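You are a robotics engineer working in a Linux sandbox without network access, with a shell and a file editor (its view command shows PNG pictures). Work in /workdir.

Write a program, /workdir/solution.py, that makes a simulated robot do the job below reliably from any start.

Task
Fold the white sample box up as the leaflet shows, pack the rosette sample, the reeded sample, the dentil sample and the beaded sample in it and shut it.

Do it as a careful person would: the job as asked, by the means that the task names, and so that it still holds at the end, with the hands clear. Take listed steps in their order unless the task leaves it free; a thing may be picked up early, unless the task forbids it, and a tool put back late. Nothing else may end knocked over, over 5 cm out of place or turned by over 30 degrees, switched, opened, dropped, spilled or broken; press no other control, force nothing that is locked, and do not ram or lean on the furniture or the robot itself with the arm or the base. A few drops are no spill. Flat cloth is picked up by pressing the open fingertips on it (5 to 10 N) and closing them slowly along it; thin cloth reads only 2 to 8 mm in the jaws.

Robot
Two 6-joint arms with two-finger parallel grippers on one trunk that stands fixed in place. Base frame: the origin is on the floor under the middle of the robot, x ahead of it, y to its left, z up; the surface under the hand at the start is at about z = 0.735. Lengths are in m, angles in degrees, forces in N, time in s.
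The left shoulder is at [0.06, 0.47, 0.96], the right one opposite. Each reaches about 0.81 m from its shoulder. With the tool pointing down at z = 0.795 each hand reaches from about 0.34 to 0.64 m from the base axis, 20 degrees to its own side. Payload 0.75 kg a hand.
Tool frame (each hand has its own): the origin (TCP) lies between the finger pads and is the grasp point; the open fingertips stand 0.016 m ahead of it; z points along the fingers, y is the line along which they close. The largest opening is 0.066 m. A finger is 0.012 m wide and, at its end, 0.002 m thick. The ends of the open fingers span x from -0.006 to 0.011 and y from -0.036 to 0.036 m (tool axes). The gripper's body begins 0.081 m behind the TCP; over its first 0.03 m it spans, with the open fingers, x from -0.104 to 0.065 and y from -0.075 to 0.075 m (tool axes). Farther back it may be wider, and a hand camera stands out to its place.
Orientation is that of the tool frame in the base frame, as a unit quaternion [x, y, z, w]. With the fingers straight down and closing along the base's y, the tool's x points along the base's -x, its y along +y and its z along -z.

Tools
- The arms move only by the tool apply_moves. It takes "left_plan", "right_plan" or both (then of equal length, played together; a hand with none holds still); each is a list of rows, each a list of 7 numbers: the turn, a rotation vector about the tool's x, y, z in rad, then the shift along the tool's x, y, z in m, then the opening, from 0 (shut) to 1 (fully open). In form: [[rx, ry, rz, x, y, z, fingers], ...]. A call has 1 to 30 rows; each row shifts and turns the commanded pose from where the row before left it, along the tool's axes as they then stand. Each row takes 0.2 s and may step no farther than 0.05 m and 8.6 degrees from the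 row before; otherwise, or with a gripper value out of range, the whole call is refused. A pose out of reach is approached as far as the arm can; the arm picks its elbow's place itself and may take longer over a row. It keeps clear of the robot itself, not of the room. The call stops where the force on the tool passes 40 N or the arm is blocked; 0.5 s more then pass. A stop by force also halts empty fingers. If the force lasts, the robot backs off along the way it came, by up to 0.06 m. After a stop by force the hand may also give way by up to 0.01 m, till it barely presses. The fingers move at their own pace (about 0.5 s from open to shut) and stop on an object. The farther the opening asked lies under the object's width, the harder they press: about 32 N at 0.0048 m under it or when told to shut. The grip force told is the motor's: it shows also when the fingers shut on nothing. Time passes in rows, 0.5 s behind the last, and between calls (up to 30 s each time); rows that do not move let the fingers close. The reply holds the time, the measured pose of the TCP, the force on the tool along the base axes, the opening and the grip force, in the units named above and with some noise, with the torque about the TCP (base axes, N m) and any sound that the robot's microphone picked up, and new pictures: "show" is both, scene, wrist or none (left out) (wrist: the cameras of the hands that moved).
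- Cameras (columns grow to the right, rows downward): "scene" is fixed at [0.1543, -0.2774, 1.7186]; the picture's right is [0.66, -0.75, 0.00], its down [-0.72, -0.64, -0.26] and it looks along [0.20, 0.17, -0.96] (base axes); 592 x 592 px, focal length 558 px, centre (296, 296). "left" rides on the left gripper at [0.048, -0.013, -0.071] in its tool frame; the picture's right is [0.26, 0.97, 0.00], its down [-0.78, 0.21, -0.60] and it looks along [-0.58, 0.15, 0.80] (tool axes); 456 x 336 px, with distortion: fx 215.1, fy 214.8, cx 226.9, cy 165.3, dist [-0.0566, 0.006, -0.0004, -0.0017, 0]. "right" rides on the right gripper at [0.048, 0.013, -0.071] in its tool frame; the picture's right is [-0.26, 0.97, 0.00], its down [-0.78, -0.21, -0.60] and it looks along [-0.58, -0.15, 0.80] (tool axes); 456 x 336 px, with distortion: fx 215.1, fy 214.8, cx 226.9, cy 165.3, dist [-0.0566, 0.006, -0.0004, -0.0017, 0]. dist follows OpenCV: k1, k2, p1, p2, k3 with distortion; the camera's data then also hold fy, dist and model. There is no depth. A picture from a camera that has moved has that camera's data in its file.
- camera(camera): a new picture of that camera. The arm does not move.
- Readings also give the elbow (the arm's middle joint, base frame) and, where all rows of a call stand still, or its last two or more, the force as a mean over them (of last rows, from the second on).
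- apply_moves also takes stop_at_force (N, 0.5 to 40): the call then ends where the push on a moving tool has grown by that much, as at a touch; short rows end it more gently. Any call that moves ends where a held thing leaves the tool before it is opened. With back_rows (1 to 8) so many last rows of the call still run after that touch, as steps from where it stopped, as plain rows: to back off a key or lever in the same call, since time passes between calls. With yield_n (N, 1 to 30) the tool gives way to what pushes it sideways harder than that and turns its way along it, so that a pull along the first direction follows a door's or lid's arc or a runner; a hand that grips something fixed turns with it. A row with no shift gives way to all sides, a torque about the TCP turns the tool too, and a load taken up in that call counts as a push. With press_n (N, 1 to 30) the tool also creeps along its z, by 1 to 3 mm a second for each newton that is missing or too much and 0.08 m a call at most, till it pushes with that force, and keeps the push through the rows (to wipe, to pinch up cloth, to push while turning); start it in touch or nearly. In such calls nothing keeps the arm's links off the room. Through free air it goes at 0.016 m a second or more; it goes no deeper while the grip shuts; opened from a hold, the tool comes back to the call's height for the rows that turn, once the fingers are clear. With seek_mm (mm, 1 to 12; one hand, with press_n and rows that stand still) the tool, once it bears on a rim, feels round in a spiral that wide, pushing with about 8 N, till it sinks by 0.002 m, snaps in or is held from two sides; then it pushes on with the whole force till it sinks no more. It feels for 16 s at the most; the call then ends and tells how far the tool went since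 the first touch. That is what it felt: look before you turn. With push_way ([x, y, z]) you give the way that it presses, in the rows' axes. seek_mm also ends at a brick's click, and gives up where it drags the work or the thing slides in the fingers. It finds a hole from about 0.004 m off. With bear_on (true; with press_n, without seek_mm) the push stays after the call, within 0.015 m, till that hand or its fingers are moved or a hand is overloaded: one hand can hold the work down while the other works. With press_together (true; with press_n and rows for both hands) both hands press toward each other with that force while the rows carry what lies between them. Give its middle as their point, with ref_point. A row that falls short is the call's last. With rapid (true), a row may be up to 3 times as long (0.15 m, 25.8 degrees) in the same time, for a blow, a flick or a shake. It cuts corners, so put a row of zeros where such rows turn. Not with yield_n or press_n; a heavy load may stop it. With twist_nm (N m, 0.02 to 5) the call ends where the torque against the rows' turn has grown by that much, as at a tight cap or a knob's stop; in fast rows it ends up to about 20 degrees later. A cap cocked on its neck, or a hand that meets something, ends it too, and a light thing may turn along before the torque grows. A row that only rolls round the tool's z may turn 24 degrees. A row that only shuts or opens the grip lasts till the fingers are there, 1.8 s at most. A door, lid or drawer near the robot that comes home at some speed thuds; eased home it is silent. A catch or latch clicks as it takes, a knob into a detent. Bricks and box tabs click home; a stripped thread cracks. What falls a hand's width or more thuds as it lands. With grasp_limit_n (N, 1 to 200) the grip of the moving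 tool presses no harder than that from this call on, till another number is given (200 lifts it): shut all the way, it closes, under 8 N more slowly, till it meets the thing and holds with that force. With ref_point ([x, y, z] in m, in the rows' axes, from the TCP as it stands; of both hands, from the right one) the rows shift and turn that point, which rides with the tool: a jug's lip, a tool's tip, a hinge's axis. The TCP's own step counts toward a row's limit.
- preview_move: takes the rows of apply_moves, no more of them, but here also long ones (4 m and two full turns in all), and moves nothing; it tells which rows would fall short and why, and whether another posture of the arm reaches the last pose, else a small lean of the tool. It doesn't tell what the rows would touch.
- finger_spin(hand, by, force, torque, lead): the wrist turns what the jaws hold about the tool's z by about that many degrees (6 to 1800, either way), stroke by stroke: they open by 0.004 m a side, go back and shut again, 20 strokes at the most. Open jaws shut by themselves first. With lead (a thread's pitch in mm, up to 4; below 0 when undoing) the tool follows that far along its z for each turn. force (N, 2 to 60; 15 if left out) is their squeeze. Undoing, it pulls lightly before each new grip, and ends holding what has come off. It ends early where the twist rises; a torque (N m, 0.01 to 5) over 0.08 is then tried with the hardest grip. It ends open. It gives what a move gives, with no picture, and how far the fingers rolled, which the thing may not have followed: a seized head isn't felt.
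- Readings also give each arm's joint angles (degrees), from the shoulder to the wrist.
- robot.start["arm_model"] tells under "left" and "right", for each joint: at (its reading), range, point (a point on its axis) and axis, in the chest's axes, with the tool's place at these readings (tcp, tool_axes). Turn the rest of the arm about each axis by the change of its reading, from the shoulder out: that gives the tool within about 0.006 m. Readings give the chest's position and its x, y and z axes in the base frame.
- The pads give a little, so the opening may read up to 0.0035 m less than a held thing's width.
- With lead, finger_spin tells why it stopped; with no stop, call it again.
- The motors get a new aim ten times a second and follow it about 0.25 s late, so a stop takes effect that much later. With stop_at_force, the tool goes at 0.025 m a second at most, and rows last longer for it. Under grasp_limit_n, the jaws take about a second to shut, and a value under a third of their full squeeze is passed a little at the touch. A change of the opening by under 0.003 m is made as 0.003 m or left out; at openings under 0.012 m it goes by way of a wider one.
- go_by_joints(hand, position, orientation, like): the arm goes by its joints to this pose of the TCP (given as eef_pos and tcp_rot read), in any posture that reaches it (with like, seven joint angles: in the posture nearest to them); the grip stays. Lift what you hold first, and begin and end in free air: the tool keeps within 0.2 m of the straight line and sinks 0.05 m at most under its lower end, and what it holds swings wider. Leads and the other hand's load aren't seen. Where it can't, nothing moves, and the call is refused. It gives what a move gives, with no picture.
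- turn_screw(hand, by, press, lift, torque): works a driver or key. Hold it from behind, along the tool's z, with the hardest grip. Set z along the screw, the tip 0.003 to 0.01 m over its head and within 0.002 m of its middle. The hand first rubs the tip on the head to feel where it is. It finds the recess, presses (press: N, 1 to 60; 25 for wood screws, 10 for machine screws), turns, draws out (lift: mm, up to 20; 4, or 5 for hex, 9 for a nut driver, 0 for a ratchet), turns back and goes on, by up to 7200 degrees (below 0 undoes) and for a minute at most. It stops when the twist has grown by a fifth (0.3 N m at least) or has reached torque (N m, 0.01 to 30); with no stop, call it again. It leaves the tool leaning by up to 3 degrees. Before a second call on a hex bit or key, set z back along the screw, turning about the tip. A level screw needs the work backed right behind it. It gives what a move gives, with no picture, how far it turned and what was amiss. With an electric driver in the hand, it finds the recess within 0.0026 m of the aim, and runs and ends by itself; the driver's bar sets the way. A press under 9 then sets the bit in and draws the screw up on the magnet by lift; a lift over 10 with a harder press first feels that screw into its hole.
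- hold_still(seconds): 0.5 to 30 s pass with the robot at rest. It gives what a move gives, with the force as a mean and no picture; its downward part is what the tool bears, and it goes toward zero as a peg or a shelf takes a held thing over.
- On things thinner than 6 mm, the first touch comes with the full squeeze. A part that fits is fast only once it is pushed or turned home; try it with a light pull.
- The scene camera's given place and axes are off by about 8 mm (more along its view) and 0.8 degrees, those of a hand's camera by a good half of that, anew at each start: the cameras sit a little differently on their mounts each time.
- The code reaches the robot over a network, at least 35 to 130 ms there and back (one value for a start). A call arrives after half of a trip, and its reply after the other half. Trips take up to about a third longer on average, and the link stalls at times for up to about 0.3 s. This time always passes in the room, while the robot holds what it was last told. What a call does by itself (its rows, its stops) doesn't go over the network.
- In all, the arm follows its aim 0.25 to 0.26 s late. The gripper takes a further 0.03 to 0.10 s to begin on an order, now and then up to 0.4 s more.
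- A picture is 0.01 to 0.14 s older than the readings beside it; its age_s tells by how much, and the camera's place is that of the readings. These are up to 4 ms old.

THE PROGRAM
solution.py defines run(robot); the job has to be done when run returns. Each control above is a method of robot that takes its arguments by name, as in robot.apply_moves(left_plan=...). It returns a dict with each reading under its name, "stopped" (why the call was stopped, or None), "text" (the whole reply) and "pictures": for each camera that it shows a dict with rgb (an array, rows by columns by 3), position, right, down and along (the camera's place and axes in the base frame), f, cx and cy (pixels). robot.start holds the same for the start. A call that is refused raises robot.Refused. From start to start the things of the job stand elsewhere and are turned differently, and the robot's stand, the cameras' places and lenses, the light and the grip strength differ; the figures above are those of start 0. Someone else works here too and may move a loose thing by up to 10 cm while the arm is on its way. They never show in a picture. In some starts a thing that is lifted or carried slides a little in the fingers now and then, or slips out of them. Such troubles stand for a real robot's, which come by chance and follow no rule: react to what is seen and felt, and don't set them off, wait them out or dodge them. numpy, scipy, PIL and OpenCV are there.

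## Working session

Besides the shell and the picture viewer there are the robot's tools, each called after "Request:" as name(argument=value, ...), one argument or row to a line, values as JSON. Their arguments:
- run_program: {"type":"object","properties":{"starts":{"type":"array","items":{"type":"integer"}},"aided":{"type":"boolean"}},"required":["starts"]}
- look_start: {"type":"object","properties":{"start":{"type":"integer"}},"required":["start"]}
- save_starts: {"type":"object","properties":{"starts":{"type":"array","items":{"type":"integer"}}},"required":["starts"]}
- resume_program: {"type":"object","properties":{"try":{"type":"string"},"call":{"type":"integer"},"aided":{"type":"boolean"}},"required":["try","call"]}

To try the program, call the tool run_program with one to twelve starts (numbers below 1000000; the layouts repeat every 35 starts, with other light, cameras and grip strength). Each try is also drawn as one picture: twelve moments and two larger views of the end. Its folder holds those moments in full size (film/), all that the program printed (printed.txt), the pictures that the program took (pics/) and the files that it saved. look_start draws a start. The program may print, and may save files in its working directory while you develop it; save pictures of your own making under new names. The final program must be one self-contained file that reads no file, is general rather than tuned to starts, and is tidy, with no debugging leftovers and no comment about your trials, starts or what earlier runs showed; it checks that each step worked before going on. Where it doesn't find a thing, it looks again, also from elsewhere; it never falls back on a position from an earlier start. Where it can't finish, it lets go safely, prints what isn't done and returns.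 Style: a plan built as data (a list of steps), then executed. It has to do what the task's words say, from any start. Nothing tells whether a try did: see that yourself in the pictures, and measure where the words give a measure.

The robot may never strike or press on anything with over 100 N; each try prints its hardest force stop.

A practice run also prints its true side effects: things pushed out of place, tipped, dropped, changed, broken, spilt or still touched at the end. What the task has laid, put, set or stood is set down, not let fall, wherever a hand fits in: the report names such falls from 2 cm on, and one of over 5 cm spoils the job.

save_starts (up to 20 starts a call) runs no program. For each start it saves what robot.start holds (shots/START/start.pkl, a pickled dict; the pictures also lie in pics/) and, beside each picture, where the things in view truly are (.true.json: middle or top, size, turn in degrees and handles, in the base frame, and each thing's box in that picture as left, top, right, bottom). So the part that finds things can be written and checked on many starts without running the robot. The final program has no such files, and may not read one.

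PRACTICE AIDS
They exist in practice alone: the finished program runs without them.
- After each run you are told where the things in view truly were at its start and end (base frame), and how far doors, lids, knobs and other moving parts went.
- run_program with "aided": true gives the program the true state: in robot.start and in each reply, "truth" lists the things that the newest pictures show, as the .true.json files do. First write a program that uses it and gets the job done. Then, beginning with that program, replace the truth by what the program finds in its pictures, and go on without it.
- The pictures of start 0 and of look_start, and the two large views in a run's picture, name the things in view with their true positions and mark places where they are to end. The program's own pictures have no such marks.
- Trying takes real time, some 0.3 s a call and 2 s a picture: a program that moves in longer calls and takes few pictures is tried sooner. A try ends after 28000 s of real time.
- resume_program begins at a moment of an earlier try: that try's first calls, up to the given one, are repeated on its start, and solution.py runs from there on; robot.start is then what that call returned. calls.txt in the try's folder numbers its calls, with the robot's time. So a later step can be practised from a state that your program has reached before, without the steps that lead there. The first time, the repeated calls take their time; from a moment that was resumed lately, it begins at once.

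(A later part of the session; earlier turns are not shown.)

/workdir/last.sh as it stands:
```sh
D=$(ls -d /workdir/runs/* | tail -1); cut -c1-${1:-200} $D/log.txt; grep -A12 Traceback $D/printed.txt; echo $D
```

```bash
cd /workdir; sh last.sh | grep -v '^ z\|^over\|^start\|^on \|^-[0-9]\|^closed'
```

```text
press r 4 e [-1.5 -0.   0.8] F [-4 -3 20] op 0.0 17.2 | 0.343 0.053 y-99 
drag r 5 e [ 0.8  6.4 -0.1] F [-9  5 15] op 0.0 16.8 | 0.343 0.053 y-99 
press l 9 e [ 1.2 -4.6  1. ] F [-5  4 17] op 0.0 18.2 | 0.344 0.052 y-99 
press r 12 e [0.8 3.  1.6] F [-3 -5 22] op 0.0 17.5 | 0.344 0.052 y-99 
turn l 13 e [5.2 0.1 1.2] F [13 -9  2] op 0.0 18.1 | 0.324 0.040 y-90 
turn r 13 e [1.3 2.3 2.3] F [11 13  5] op 0.0 17.3 | 0.324 0.040 y-90 
press l 19 e [-0.3 -2.6  1.1] F [-6  8 18] op 0.0 18.2 | 0.321 0.034 y-89 
slid l 21 e [ 0.9 -1.6  1. ] F [-7 10  8] op 0.0 17.8 | 0.320 0.045 y-90 
squeeze l 30 e [1.5 0.6 0.3] F [ 0  0 14] op 0.049 13.1 | 0.320 0.048 y-90 
free l 36 e [ 2.5  0.9 -1.2] F [  9 -16  -7] op 0.0555 0.0 | 0.321 0.045 y-90 ls=20
press r 40 e [2.9 1.2 0.2] F [ 1 -1 22] op 0.0 17.9 | 0.321 0.045 y-90 ls=20
under l 45 e [ 0.5  1.  -0.6] F [-6  5  7] op 0.0205 0.1 | 0.321 0.045 y-90 ls=20
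48 l 46 e [ 1.8  1.6 -0.4] F [ -1   4 -12] op 0.0213 1.6 | 0.321 0.045 y-90 ls=44
80 l 47 e [1.9 2.6 0.4] F [ 0  7 -9] op 0.021 1.1 | 0.321 0.045 y-90 ls=74
112 l 48 e [3.6 1.  0.8] F [-7 10  8] op 0.0208 0.4 | 0.321 0.045 y-90 ls=109
144 l 49 e [4.  3.1 0.9] F [-10  15  17] op 0.02 0.1 | 0.321 0.045 y-90 ls=140 lfe=-8 lbe=-8
end l 52 e [0.9 0.9 0.5] F [14  1 -4] op 0.0208 0.2 | 0.321 0.045 y-90 ls=143 lfe=-20 lbe=-20
back l 54 e [2.9 2.6 0.4] F [  8  -7 -11] op 0.0205 0.1 | 0.320 0.045 y-90 ls=84 lfe=-7 lbe=-7
press r 60 e [2.2 0.9 1.1] F [ -7 -10  16] op 0.0 17.8 | 0.316 0.037 y-89 ls=84 lfe=-7 lbe=-7
slid r 62 e [1.3 1.3 2.7] F [ 0  0 -1] op 0.0 18.5 | 0.316 -0.049 y-87 ls=84 lfe=-7 lbe=-7
squeeze r 72 e [0.5 0.7 0. ] F [-1 -1 17] op 0.0527 12.5 | 0.316 -0.050 y-87 ls=84 lfe=-7 lbe=-7
free r 78 e [-2.4 -3.3 -7. ] F [ 9 15 -6] op 0.056 0.0 | 0.315 -0.047 y-87 rs=18 ls=84 lfe=-7 lbe=-7
press l 82 e [ 5.2 -2.9  1. ] F [ 0  0 19] op 0.0 1.8 | 0.315 -0.047 y-87 rs=18 ls=84 lfe=-7 lbe=-7
under r 85 e [ 2.5 -2.3 -1.5] F [-7 -4  6] op 0.0205 0.1 | 0.315 -0.047 y-87 rs=18 ls=84 lfe=-7 lbe=-7
48 r 86 e [ 2.3 -2.  -1.1] F [  3  -2 -13] op 0.0213 1.7 | 0.315 -0.047 y-87 rs=45 ls=84 lfe=-7 lbe=-7
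80 r 87 e [ 2.3 -2.9 -0.7] F [  2  -6 -11] op 0.0213 1.6 | 0.314 -0.047 y-87 rs=78 ls=84 lfe=-7 lbe=-7
112 r 88 e [ 0.7 -2.3 -0.8] F [-5 -9  7] op 0.0208 1.2 | 0.314 -0.047 y-87 rs=113 ls=84 lfe=-7 lbe=-7
144 r 89 e [ 0.5 -4.7  0.5] F [-11 -17  18] op 0.0203 0.1 | 0.314 -0.047 y-87 rs=141 rfe=-11 rbe=-11 ls=84 lfe=-7 lbe=-7
end r 92 e [ 0.9 -1.  -2.5] F [ 8 -9 -3] op 0.0217 2.6 | 0.315 -0.047 y-87 rs=149 rfe=-36 rbe=-36 ls=84 lfe=-7 lbe=-7
back r 94 e [-0.2 -3.5 -1.4] F [ 7  5 -8] op 0.0205 0.1 | 0.314 -0.047 y-87 rs=88 rfe=-18 rbe=-18 ls=84 lfe=-7 lbe=-7
press l 100 e [ 1.1 -1.2  0.3] F [-4  8 24] op 0.0 1.5 | 0.311 -0.041 y-87 rs=88 rfe=-18 rbe=-18 ls=84 lfe=-7 lbe=-7
ear r 102 e [-2.5 -0.9 -2.5] F [-1 -1  5] op 0.066 0.0 | 0.311 -0.041 y-87 rs=88 rfe=-18 rbe=-18 ls=84 lfe=-7 lbe=-7
90 r 103 e [ 34.2 -28.   -2.5] F [31 -2 -8] op 0.0643 0.1 | 0.308 -0.043 y-88 t1 rs=118 rfe=-18 rbe=12 bw=-5 ls=84 lfe=-7 lbe=-7 l=4
STOP stopped in row 5 (right hand): the force on the tool passed its limit at 40 N (the readings are from after the stop); the commanded pose is now the me
130 r 104 e [ 0.  0. -0.] F [-7 -9 -1] op 0.0425 0.0 | 0.302 -0.046 y-91 t1 rs=117 rfe=-18 rbe=8 bw=-3 ls=84 lfe=-7 lbe=-7
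STOP stopped in row 2 (right hand): the force on the tool passed its limit at 40 N (the readings are from after the stop); the commanded pose is now the me
end r 105 e [-0. -0.  0.] F [-12  -9   2] op 0.0297 0.1 | 0.300 -0.047 y-93 t4 rs=117 rfe=-18 fw=4 rbe=16 bw=-7 ls=84 lfe=-7 lbe=-7
free r 107 e [ 11.2 -17.4 -27.9] F [ 16   5 -27] op 0.06 0.0 | 0.298 -0.035 y-87 t6 rs=114 rfe=-18 fw=4 rbe=18 bw=-6 ls=87 lfe=-9 lbe=-7
STOP stopped in row 3 (right hand): the force on the tool passed its limit at 40 N (the readings are from after the stop); the commanded pose is now the me
STOP stopped in row 6 (right hand): the force on the tool passed its limit at 40 N (the readings are from after the stop); the commanded pose is now the me
ear r 109 e [-0. -0.  0.] F [ -9 -10   2] op 0.066 0.1 | 0.299 -0.031 y-87 t3 rs=92 rfe=-17 fw=3 rbe=-3 bw=-3 ls=88 lfe=-4 lbe=-7
90 r 110 e [ 6.7  0.3 -2.4] F [-7 -9  4] op 0.066 0.0 | 0.297 -0.048 y-95 rs=71 rfe=-13 ls=84 lfe=-5 lbe=-7
130 r 111 e [ 7.2  0.3 -3.9] F [ -8 -10   4] op 0.0385 0.0 | 0.303 -0.038 y-94 rs=81 rfe=-14 ls=84 lfe=-5 lbe=-7
end r 115 e [-1.  -3.1 -1.5] F [ 11  11 -11] op 0.0275 0.0 | 0.304 -0.033 y-95 rs=83 rfe=-14 ls=84 lfe=-5 lbe=-7
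free r 117 e [-1.2  1.1  2.6] F [ 0  0 -8] op 0.059 0.0 | 0.304 -0.033 y-95 rs=83 rfe=-14 ls=84 lfe=-5 lbe=-7
press r 123 e [2.8 1.  0.9] F [-2 -4 10] op 0.0 2.6 | 0.305 -0.032 y-95 rs=83 rfe=-14 ls=84 lfe=-5 lbe=-7
slid r 125 e [-0.8 -1.7  1.3] F [ 8 13  5] op 0.0 2.7 | 0.320 0.033 y-97 rs=83 rfe=-14 ls=83 lfe=-5 lbe=-7
ear l 127 e [ -0.9 -16.1  16.7] F [0 2 4] op 0.066 0.1 | 0.319 0.032 y-97 rs=83 rfe=-14 ls=83 lfe=-5 lbe=-7
90 l 128 e [ 2.8 -8.1 14. ] F [ 12 -12  -4] op 0.066 0.0 | 0.319 0.031 y-97 rs=83 rfe=-14 ls=86 lfe=-5
130 l 129 e [ 3.7 -7.  11.8] F [ 12 -12  -6] op 0.038 0.0 | 0.319 0.031 y-97 rs=83 rfe=-14 ls=86 lfe=-5
end l 133 e [ 0.2 -0.1  0.2] F [ 1 -2  5] op 0.0272 0.1 | 0.319 0.031 y-97 rs=83 rfe=-14 ls=85 lfe=-6
free l 135 e [ 1.7  2.4 -7.4] F [ 0  0 -8] op 0.059 0.2 | 0.319 0.031 y-97 rs=83 rfe=-14 ls=84 lfe=-6
ear l 137 e [-3.  -0.5  1.3] F [ 2 -3  6] op 0.065 0.0 | 0.319 0.031 y-97 rs=83 rfe=-14 ls=84 lfe=-6
STOP stopped in row 11 (left hand): the force on the tool passed its limit at 40 N (the readings are from after the stop); the commanded pose is now the me
90 l 138 e [-0. -0. -0.] F [ 7 -6  4] op 0.065 0.0 | 0.335 0.020 y-95 t1 rs=83 rfe=-14 fw=-4 iw=2 ls=131 lfe=6
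STOP stopped in row 3 (left hand): the force on the tool passed its limit at 44 N (the readings are from after the stop); the commanded pose is now the mea
130 l 139 e [ 0. -0. -0.] F [10 -8  2] op 0.0592 0.1 | 0.345 0.018 y-95 t1 rs=83 rfe=-14 fw=-4 iw=2 ls=131 lfe=6
STOP stopped in row 2 (left hand): the force on the tool passed its limit at 42 N (the readings are from after the stop); the commanded pose is now the mea
end l 140 e [-0. -0.  0.] F [ 10 -10   2] op 0.0475 0.0 | 0.357 0.017 y-95 t1 rs=83 rfe=-14 fw=-4 iw=2 ls=130 lfe=5
STOP stopped in row 3 (left hand): the force on the tool passed its limit at 48 N (the readings are from after the stop); the commanded pose is now the mea
free l 142 e [ 0. -0.  0.] F [1 5 7] op 0.055 0.1 | 0.356 0.018 y-95 t1 rs=83 rfe=-14 fw=-3 iw=2 ls=132 lfe=4
/workdir/runs/019_start12
```

```bash
cd /workdir; ls; wc -l *.py
```

```text
__pycache__
cal1.pkl
cal1.py
cal2.py
cal3.py
dev.py
fing.py
kin.py
last.sh
m2.py
mock.py
mont.py
mot.py
ops.py
pics
reach.py
rect.py
rect2.py
runs
shots
solution.py
start0
tile.py
v
vis.py
   22 cal1.py
   25 cal2.py
   35 cal3.py
   37 dev.py
   20 fing.py
   31 kin.py
  137 m2.py
   48 mock.py
   12 mont.py
  118 mot.py
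   79 ops.py
   34 reach.py
   20 rect.py
   12 rect2.py
   23 solution.py
   11 tile.py
   61 vis.py
  725 total
```

```bash
cd /workdir; cat m2.py; echo ------; cat ops.py; echo ------; cat solution.py
```

```text
import numpy as np, pickle, cv2, glob
from scipy.spatial.transform import Rotation as R
from kin import *
from mot import CAL, boxpose
np.set_printoptions(precision=4,suppress=True,linewidth=170)
TZ=0.735
def Rz(a): return rodr([0,0,1],np.radians(a))
def Ry(a): return rodr([0,1,0],np.radians(a))
def Rx(a): return rodr([1,0,0],np.radians(a))
DOWN=np.diag([-1.,1,-1])
DEAD=np.radians([.17,1.03,.45,.2,.3,.25])
KP=np.array([100,140,200,40,80,20.])
def aim(jaw,lean=0,toward=None):
    "tool y along azimuth jaw; body leaning by lean toward azimuth toward (default: jaw)"
    t=jaw if toward is None else toward
    return Rz(t)@Ry(lean)@Rz(jaw-t-90)@DOWN
class W:
    "waypoint: point P of finger f (0: middle) at opening op; order g; force F"
    def __init__(s,P,Rm,op=0.,f=0,F=(0,0,0),n=None,g=None,z=0.016):
        s.tip=np.array([.0035,f*op/2,z]); s.R=Rm; s.p=np.array(P,float)-Rm@s.tip; s.g=op/.066 if g is None else g; s.F=np.array(F,float); s.n=n
class Hand:
    def __init__(s,B,h,start,k):
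        s.B=B;s.h=h;s.arm=Arm(start,h); s.off=np.radians(CAL[k,h][0]); s.sg=1 if h=='left' else -1
        s.qc=qof(start,h); s.qd=s.qc.copy(); s.s=np.zeros(6); s.bias=np.zeros(6); s.g=1.;s.nb=0; s.F=np.zeros(3); s.tip=np.zeros(3); s.ex=np.zeros(6)
        s.cp=np.array(start[h+'_eef_pos']); s.cR=s.arm.fk(s.qc)[1]
    def q(s): return qof(s.B.o,s.h)
    def pose(s): return s.arm.fk(s.q()+s.off)
    def want(s): return s.arm.fk(s.qd+s.off)
    def op(s): return s.B.o[s.h+'_opening']
    def at(s,f=0): p,Rm=s.pose(); return p+Rm@[.0035,f*s.op()/2,.016]
    def err(s):
        p,Rm=s.pose(); c,cR=s.want(); return p+Rm@s.tip-c-cR@s.tip
    def ik(s,p,Rm,seed):
        q,e=s.arm.ik(p,Rm,seed+s.off); q=q-s.off
        if e>1e-3 or (q<s.arm.lim[:,0]).any() or (q>s.arm.lim[:,1]).any(): raise Exception(f'unreachable {s.h} {p} {np.degrees(q)} {e}')
        return q
    def solve(s,w):
        d=w.p-s.arm.pt[1]; a=np.arctan2(d[1],d[0]); x=-w.R[:,0]; r=(np.arctan2(x[1],x[0])-a+np.pi)%(2*np.pi)-np.pi
        return s.ik(w.p,w.R,np.array([-a*s.sg,.5,1.,0,1.4,r*s.sg]))
    def step(s,q,g,F):
        s.s=np.clip(s.s+(q-s.qd)/np.radians(.04),-1,1); s.qd=q; s.F=F; s.g=g
        p,Rm,A,P=s.arm.fk(q,True); tau=np.cross(A,p+Rm@s.tip-P)@F
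        return s.rowsto(q+DEAD*s.s-s.bias+s.ex+tau/KP,g)
    def plan(s,way,step=0.02,ang=6):
        rows=[]
        for w in way:
            p0,R0=s.want(); g0,F0=s.g,s.F; s.tip=w.tip
            a,b=p0+R0@w.tip,w.p+w.R@w.tip; dr=R.from_matrix(R0.T@w.R).as_rotvec()
            n=w.n or int(max(1,np.ceil(np.linalg.norm(b-a)/step),np.ceil(np.degrees(np.linalg.norm(dr))/ang)))
            for t in np.arange(1,n+1)/n:
                Rm=R0@R.from_rotvec(dr*t).as_matrix()
                rows+=s.step(s.ik(a+(b-a)*t-Rm@w.tip,Rm,s.qd),g0+(w.g-g0)*t if w.g else 0,F0+(w.F-F0)*t)
        return rows
    def rowsto(s,qc,g):
        p,Rm=s.arm.fk(qc); s.qc=qc; dr=R.from_matrix(s.cR.T@Rm).as_rotvec(); d=p-s.cp
        n=int(max(1,np.ceil(np.linalg.norm(d)/0.049),np.ceil(np.degrees(np.linalg.norm(dr))/8.5))); rows=[]
        for i in range(n):
            rows.append([float(x) for x in np.r_[dr/n,s.cR.T@d/n,np.clip(g,0,1)]]); s.cR=s.cR@R.from_rotvec(dr/n).as_matrix()
        s.cp=p; return rows
    def send(s,rows,**kw):
        while rows:
            k=dict(kw)
            if len(rows)>30: k.pop('show',None)
            s.B.call(**{s.h+'_plan':rows[:30]},**k); rows=rows[30:]
            if s.B.o['stopped']:
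                s.sync(); s.B.keep(); return False
        s.B.keep(); return True
    def go(s,*way,step=0.02,ang=6,free=False,**kw):
        if free: s.ex=s.ex*0
        ok=s.send(s.plan(way,step,ang),**kw)
        if free and ok: s.nb+=1; s.bias+=(s.q()-s.qd)*max(0.3,1/s.nb)
        return ok
    def settle(s,tol=0.001,n=3,free=True):
        for i in range(n):
            if np.linalg.norm(s.err())<tol: break
            e=s.qd-s.q(); big=np.abs(e)>np.radians(.06)
            same=big&(np.sign(e)*s.s>0.5); s.s=np.where(big,np.sign(e),s.s)
            if free: s.bias-=e*same
            else: s.ex=s.ex+e*big
            if not s.send(s.step(s.qd,s.g,s.F)): return False
        return True
    def travel(s,w,z=0.86,**kw):
        "up, over by the joints, down to w"
        s.ex=s.ex*0; s.F=s.F*0; p,Rm=s.want(); rows=[]; s.tip=np.zeros(3)
        if p[2]<z-.01:
            u=W(p,Rm,z=0); u.tip=np.zeros(3); u.g=s.g; u.p=p-Rm[:,2]*(z-p[2])/max(.5,-Rm[2,2]); rows+=s.plan([u],0.03)
        top=W(w.p,w.R,z=0,g=w.g); top.p=w.p-w.R[:,2]*max(0,z-w.p[2])/max(.5,-w.R[2,2]); q1=s.solve(top); q0=s.qd; g0=s.g
        n=int(max(1,np.ceil(np.abs(q1-q0).max()/np.radians(7)),np.ceil(np.linalg.norm(top.p-s.want()[0])/.035)))
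        for t in np.arange(1,n+1)/n: rows+=s.step(q0+(q1-q0)*t,g0+(w.g-g0)*t,s.F)
        if w.p[2]<z: rows+=s.plan([w],0.025)
        ok=s.send(rows,**kw); s.tip=w.tip
        if ok: s.nb+=1; s.bias+=(s.q()-s.qd)*max(0.3,1/s.nb)
        return ok
    def sync(s):
        s.qd=s.q(); s.qc=s.q(); s.cp=np.array(s.B.o[s.h+'_eef_pos']); s.cR=R.from_quat(s.B.o[s.h+'_tcp_rot']).as_matrix(); s.s=s.s*0; s.ex=s.ex*0; s.F=s.F*0
    def rep(s,tag=''):
        s.B.log(tag,s.h[0],s.B.n,'e',np.round(s.err()*1e3,1),'F',np.round(s.B.o[s.h+'_contact_force']).astype(int),'op',s.op(),s.B.o[s.h+'_finger_force'],s.B.truth())
class Bot:
    KEYS='qc qd s bias g nb cp cR F tip ex'.split()
    def __init__(s,robot,k):
        s.r=robot;s.o=robot.start;s.n=0;s.f=open('log.txt','w')
        st=pickle.load(open(f'/workdir/shots/{k}/start.pkl','rb')) if s.o['time_s']>0 else s.o
        s.L=Hand(s,'left',st,k); s.R=Hand(s,'right',st,k); s.T={}; s.sf=open('state.pkl','wb')
        if s.o['time_s']>0: s.restore(k)
        s.upd()
    def keep(s):
        pickle.dump((s.o['time_s'],{k:v for k,v in s.o.items() if k not in('pictures','truth','text')},s.T,[{k:getattr(h,k) for k in s.KEYS} for h in (s.L,s.R)]),s.sf); s.sf.flush()
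    def restore(s,k):
        for fn in sorted(glob.glob(f'/workdir/runs/*_start{k}*/state.pkl'))[::-1]:
            f=open(fn,'rb'); hit=None
            while True:
                try: r=pickle.load(f)
                except Exception: break
                if abs(r[0]-s.o['time_s'])<.11 and isinstance(r[1],dict) and all(np.allclose(r[1][h],s.o[h],atol=6e-4) for h in('left_eef_pos','right_eef_pos')): hit=r
            if hit:
                s.T=hit[2]
                for h,d in zip((s.L,s.R),hit[3]): h.__dict__.update(d)
                s.log('restored',fn); return
        raise Exception('no state')
    def upd(s):
        for t in s.o.get('truth',[]): s.T[t['name'].replace('white sample box','').strip() or 'box']=t
    def call(s,**kw):
        s.o=s.r.apply_moves(**kw); s.n+=1; s.upd()
        if s.o['stopped']: s.log('STOP',s.o['stopped'][:150])
        for l in s.o['text'].split('\n'):
            if 'sound' in l or 'click' in l or 'short' in l: s.log('TEXT',l[:200])
    def wait(s,t):
        o=s.r.hold_still(seconds=t); s.n+=1; s.o=o; s.upd(); s.keep()
    def look(s,c):
        o=s.r.camera(camera=c); s.n+=1
        for t in o.get('truth',[]): s.T[t['name'].replace('white sample box','').strip() or 'box']=t
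        return o['pictures'][c] if 'pictures' in o else None
    def log(s,*a): print(*a,file=s.f,flush=True)
    def truth(s):
        ab=lambda n:''.join(w[0] for w in n.split())
        b=s.T.get('box')
        return '' if not b else f"| {b['centre'][0]:.3f} {b['centre'][1]:.3f} y{b['yaw']:.0f}"+(f" t{b['tilt']}" if b['tilt'] else '')+' '+' '.join(f"{ab(n)}={t['now']:.0f}" for n,t in s.T.items() if 'now' in t and abs(t['now'])>1.5)
------
from m2 import *
def up(z): return np.array([0,0,z])
def az(a): return np.array([np.cos(np.radians(a)),np.sin(np.radians(a)),0])
def wrap(a): return (a+180)%360-180
def both(b,wl,wr,**kw):
    rl,rr=b.L.plan(wl),b.R.plan(wr)
    for r,o in ((rl,rr),(rr,rl)):
        while len(r)<len(o): r.append([0,0,0,0,0,0,r[-1][6]])
    while rl:
        b.call(left_plan=rl[:30],right_plan=rr[:30],**kw); rl,rr=rl[30:],rr[30:]
        if b.o['stopped']: b.L.sync(); b.R.sync(); b.keep(); return False
    b.keep(); return True
def facing(jaw,lean=0,toward=None,out=0):
    "of the two ways round, the one whose bracket (-x) points nearest to azimuth out; sign tells which finger is toward jaw"
    t=jaw if toward is None else toward
    if abs(wrap(jaw-90-out))<=90: return aim(jaw,lean,t),1
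    return aim(jaw+180,lean,t),-1
def press(H,P,A,F):
    H.travel(W(P+up(.03),A)); H.go(W(P+up(.006),A),step=.008,free=True)
    H.go(W(P,A,n=3),W(P,A,F=(0,0,-F),n=3)); H.rep('press')
def lift(H,z=.03):
    p,Rm=H.want(); w=W(p+Rm@H.tip+up(z),Rm,n=3); w.tip=H.tip; w.p=p+up(z); w.g=H.g; H.ex=H.ex*0; H.go(w)
def park(H): H.travel(W([.34,.27*H.sg,.93],aim(90),.066))
def drag(H,P,Q,A,F=6):
    press(H,P,A,F); H.go(W(Q,A,F=(0,0,-F)),step=.012); H.rep('drag'); lift(H)
class Fr:
    def __init__(s,b):
        s.c,s.R=boxpose(b.T); s.yaw=np.degrees(np.arctan2(s.R[1,0],s.R[0,0]))
    def __call__(s,u,v,z=0): return s.c+s.R@[u,v,z]
def turn(b,mid,yaw):
    f=Fr(b); m=f(0,.058,.003); d=wrap(yaw-f.yaw); mid=np.r_[mid,m[2]]; r=.085
    A=[aim(90,20,110),aim(90,20,-110)]
    for H,a in zip((b.L,b.R),A): press(H,m+H.sg*r*az(90-d/2),a,6)
    n=int(max(abs(d)/5,np.linalg.norm(mid-m)/.008,2))
    ws=[[W(m+(mid-m)*t+H.sg*r*az(90-d/2+d*t),a,F=(0,0,-6),n=1) for t in np.arange(1,n+1)/n] for H,a in zip((b.L,b.R),A)]
    both(b,*ws); b.L.rep('turn'); b.R.rep('turn')
    lift(b.L); lift(b.R)
    if b.o['time_s']==0: b.T['box'].update(centre=[*(mid-.058*az(yaw+90))[:2],.736],yaw=yaw)
def pinch(b,H,name,E,n,Lf,tilt=38,G=14,F=10,out=0):
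    f=Fr(b); E=f(*E); n=n+f.yaw; N=az(n)
    A=lambda t:facing(n,t,out=out)[0]; s=facing(n,out=out)[1]
    op=Lf+.014; P=E-N*(Lf+.008)+up(.003); t0=np.degrees(.0021/op)
    H.travel(W(P+up(.03),A(t0),op,-s),grasp_limit_n=G); H.go(W(P+up(.005),A(t0),op,-s),step=.008,free=True); H.settle(); H.rep('over')
    H.go(W(P,A(t0),op,-s,n=3),W(P,A(t0),op,-s,F=(0,0,-4),n=2)); H.rep('on'); b.log(' z',(np.array([H.at(-s)[2],H.at(s)[2]])-TZ)*1e3)
    op=Lf+.002; P=P+N*.006
    H.go(W(P,A(t0),op,-s,F=(0,0,-4),n=4)); H.rep('closed'); b.log(' z',(np.array([H.at(-s)[2],H.at(s)[2]])-TZ)*1e3)
    H.go(W(P,A(t0),op,-s,F=(0,0,-F),n=2)); H.go(W(P,A(t0),op,-s,F=(0,0,-F),n=4,g=0)); H.rep('squeeze'); b.log(' z',(np.array([H.at(-s)[2],H.at(s)[2]])-TZ)*1e3)
    for t in (-6,-16,-27,-tilt):
        H.go(W(P,A(t),op,-s,F=(0,0,-F),g=0),ang=3); H.rep(t)
    H.go(W(P,A(-tilt),op,-s,g=0,n=2)); H.g=H.op()/.066
    H.go(W(P+up(.003),A(-tilt),op+.006,-s,n=2),W(P+up(.03)-N*.015,A(-tilt+10),op+.006,-s,n=3)); H.rep('free')
def sweep(b,H,f,hinge,n,r,a0,a1,lean,toward,op=.03,Fn=2.5,z0=.004,wait=12):
    h=f(*hinge,.0015); N=az(n+f.yaw); A,s=facing(toward,lean)
    def P(a,r=r,d=.0015): a=np.radians(a); return h+N*(r*np.cos(a)+d*np.sin(a))+up(r*np.sin(a)-d*np.cos(a))
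    def Fv(a): a=np.radians(a); return Fn*(-N*np.sin(a)+up(np.cos(a)))
    S=h+N*(r+.022)+up(z0-.0015)
    H.travel(W(S+up(.03),A,op,s)); H.go(W(S+up(.004),A,op,s),step=.008,free=True); H.settle(.0015); H.rep('start')
    H.go(W(h+N*(r+.002)+up(z0),A,op,s,n=4)); H.rep('under')
    for aa in np.array_split(np.linspace(a0,a1,int((a1-a0)/8)+1),4):
        H.go(*[W(P(a),A,op,s,F=Fv(a),n=1) for a in aa]); H.rep('%.0f'%aa[-1])
    H.settle(.0015,free=False); H.rep('end'); b.wait(wait)
    H.ex=H.ex*0; H.go(*[W(P(a),A,op,s,n=1) for a in np.linspace(a1,a1*.5,8)[1:]]); H.rep('back'); lift(H,.04)
def hold(b,H,u,v,to=None,F=9,lean=28):
    f=Fr(b); A=facing(95*H.sg,lean)[0]; P=f(u,v,.003)
    press(H,P,A,F if to is None else 5)
    if to is not None:
        P=P+np.r_[to,TZ]-f.c; H.go(W(P,A,F=(0,0,-5)),step=.012); P=H.at(); P[2]=TZ+.003
        H.go(W(P,A,F=(0,0,-F),n=3)); H.rep('slid')
        if b.o['time_s']==0: b.T['box']['centre']=[*to,.736]

def ear(b,H,su,sv,gap=.027,z=.022,r=.039):
    f=Fr(b); A,s=facing(f.yaw+(0 if su>0 else 180),7 if sv<0 else 0,0)
    def P(a,bb,zz=z): return f(su*(.0916-a),sv*(.068+bb),zz)
    def arc(t): t=np.radians(t); return P(r*np.sin(t),r*np.cos(t))
    H.travel(W(P(-.038,.04,.06),A,.066,-s)); H.go(W(P(-.038,.04),A,.066,-s),step=.012,free=True); H.rep('ear')
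    H.go(*[W(arc(t),A,.066,-s,n=1) for t in range(-10,91,10)]); H.rep('90')
    H.go(W(P(.038,-.012),A,.06,-s,n=2),W(P(.035,-.024),A,.048,-s,n=2),W(P(.03,-.033),A,.038,-s,n=2)); H.rep('130')
    H.go(W(P(gap-.0015,-.035),A,gap,-s,n=2)); H.settle(.0015); H.rep('end'); b.wait(12)
    H.go(W(P(.038,-.02),A,.056,-s,n=3),W(P(.04,.012),A,.06,-s,n=4),W(P(.04,.012,.07),A,.06,-s,n=3)); H.rep('free')
------
import sys; sys.path.insert(0,'/workdir')
from ops import *
def run(robot):
    b=Bot(robot,12); L,Rr=b.L,b.R
    t=np.array(b.T['sample tray']['centre']); t[2]=.739
    park(L)
    drag(Rr,t,[.40,-.45,.739],aim(120))
    for i in range(3):
        if abs(Fr(b).yaw+90)>4: turn(b,np.array([.318+.058,0.04]),-90+3*np.sign(-90-Fr(b).yaw))
    park(Rr)
    hold(b,L,0,0,(.318,.05),F=0); lift(L)
    pinch(b,L,'left side',(-.1395,0),180,.048,tilt=42); park(L)
    hold(b,Rr,.0,0)
    sweep(b,L,Fr(b),(-.0916,0),180,.038,16,144,44,90,op=.02)
    park(L); lift(Rr)
    hold(b,Rr,0,0,(.318,-.05),F=0); lift(Rr)
    pinch(b,Rr,'right side',(.1395,0),0,.048,tilt=42); park(Rr)
    hold(b,L,.0,0)
    sweep(b,Rr,Fr(b),(.0916,0),0,.038,16,144,44,-90,op=.02)
    park(Rr); lift(L); hold(b,L,-.025,0)
    ear(b,Rr,1,1); ear(b,Rr,1,-1); park(Rr); lift(L); park(L)
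    hold(b,Rr,.025,0,(.318,.04))
    ear(b,L,-1,1); ear(b,L,-1,-1); park(L); lift(Rr); park(Rr); b.look('scene')
```

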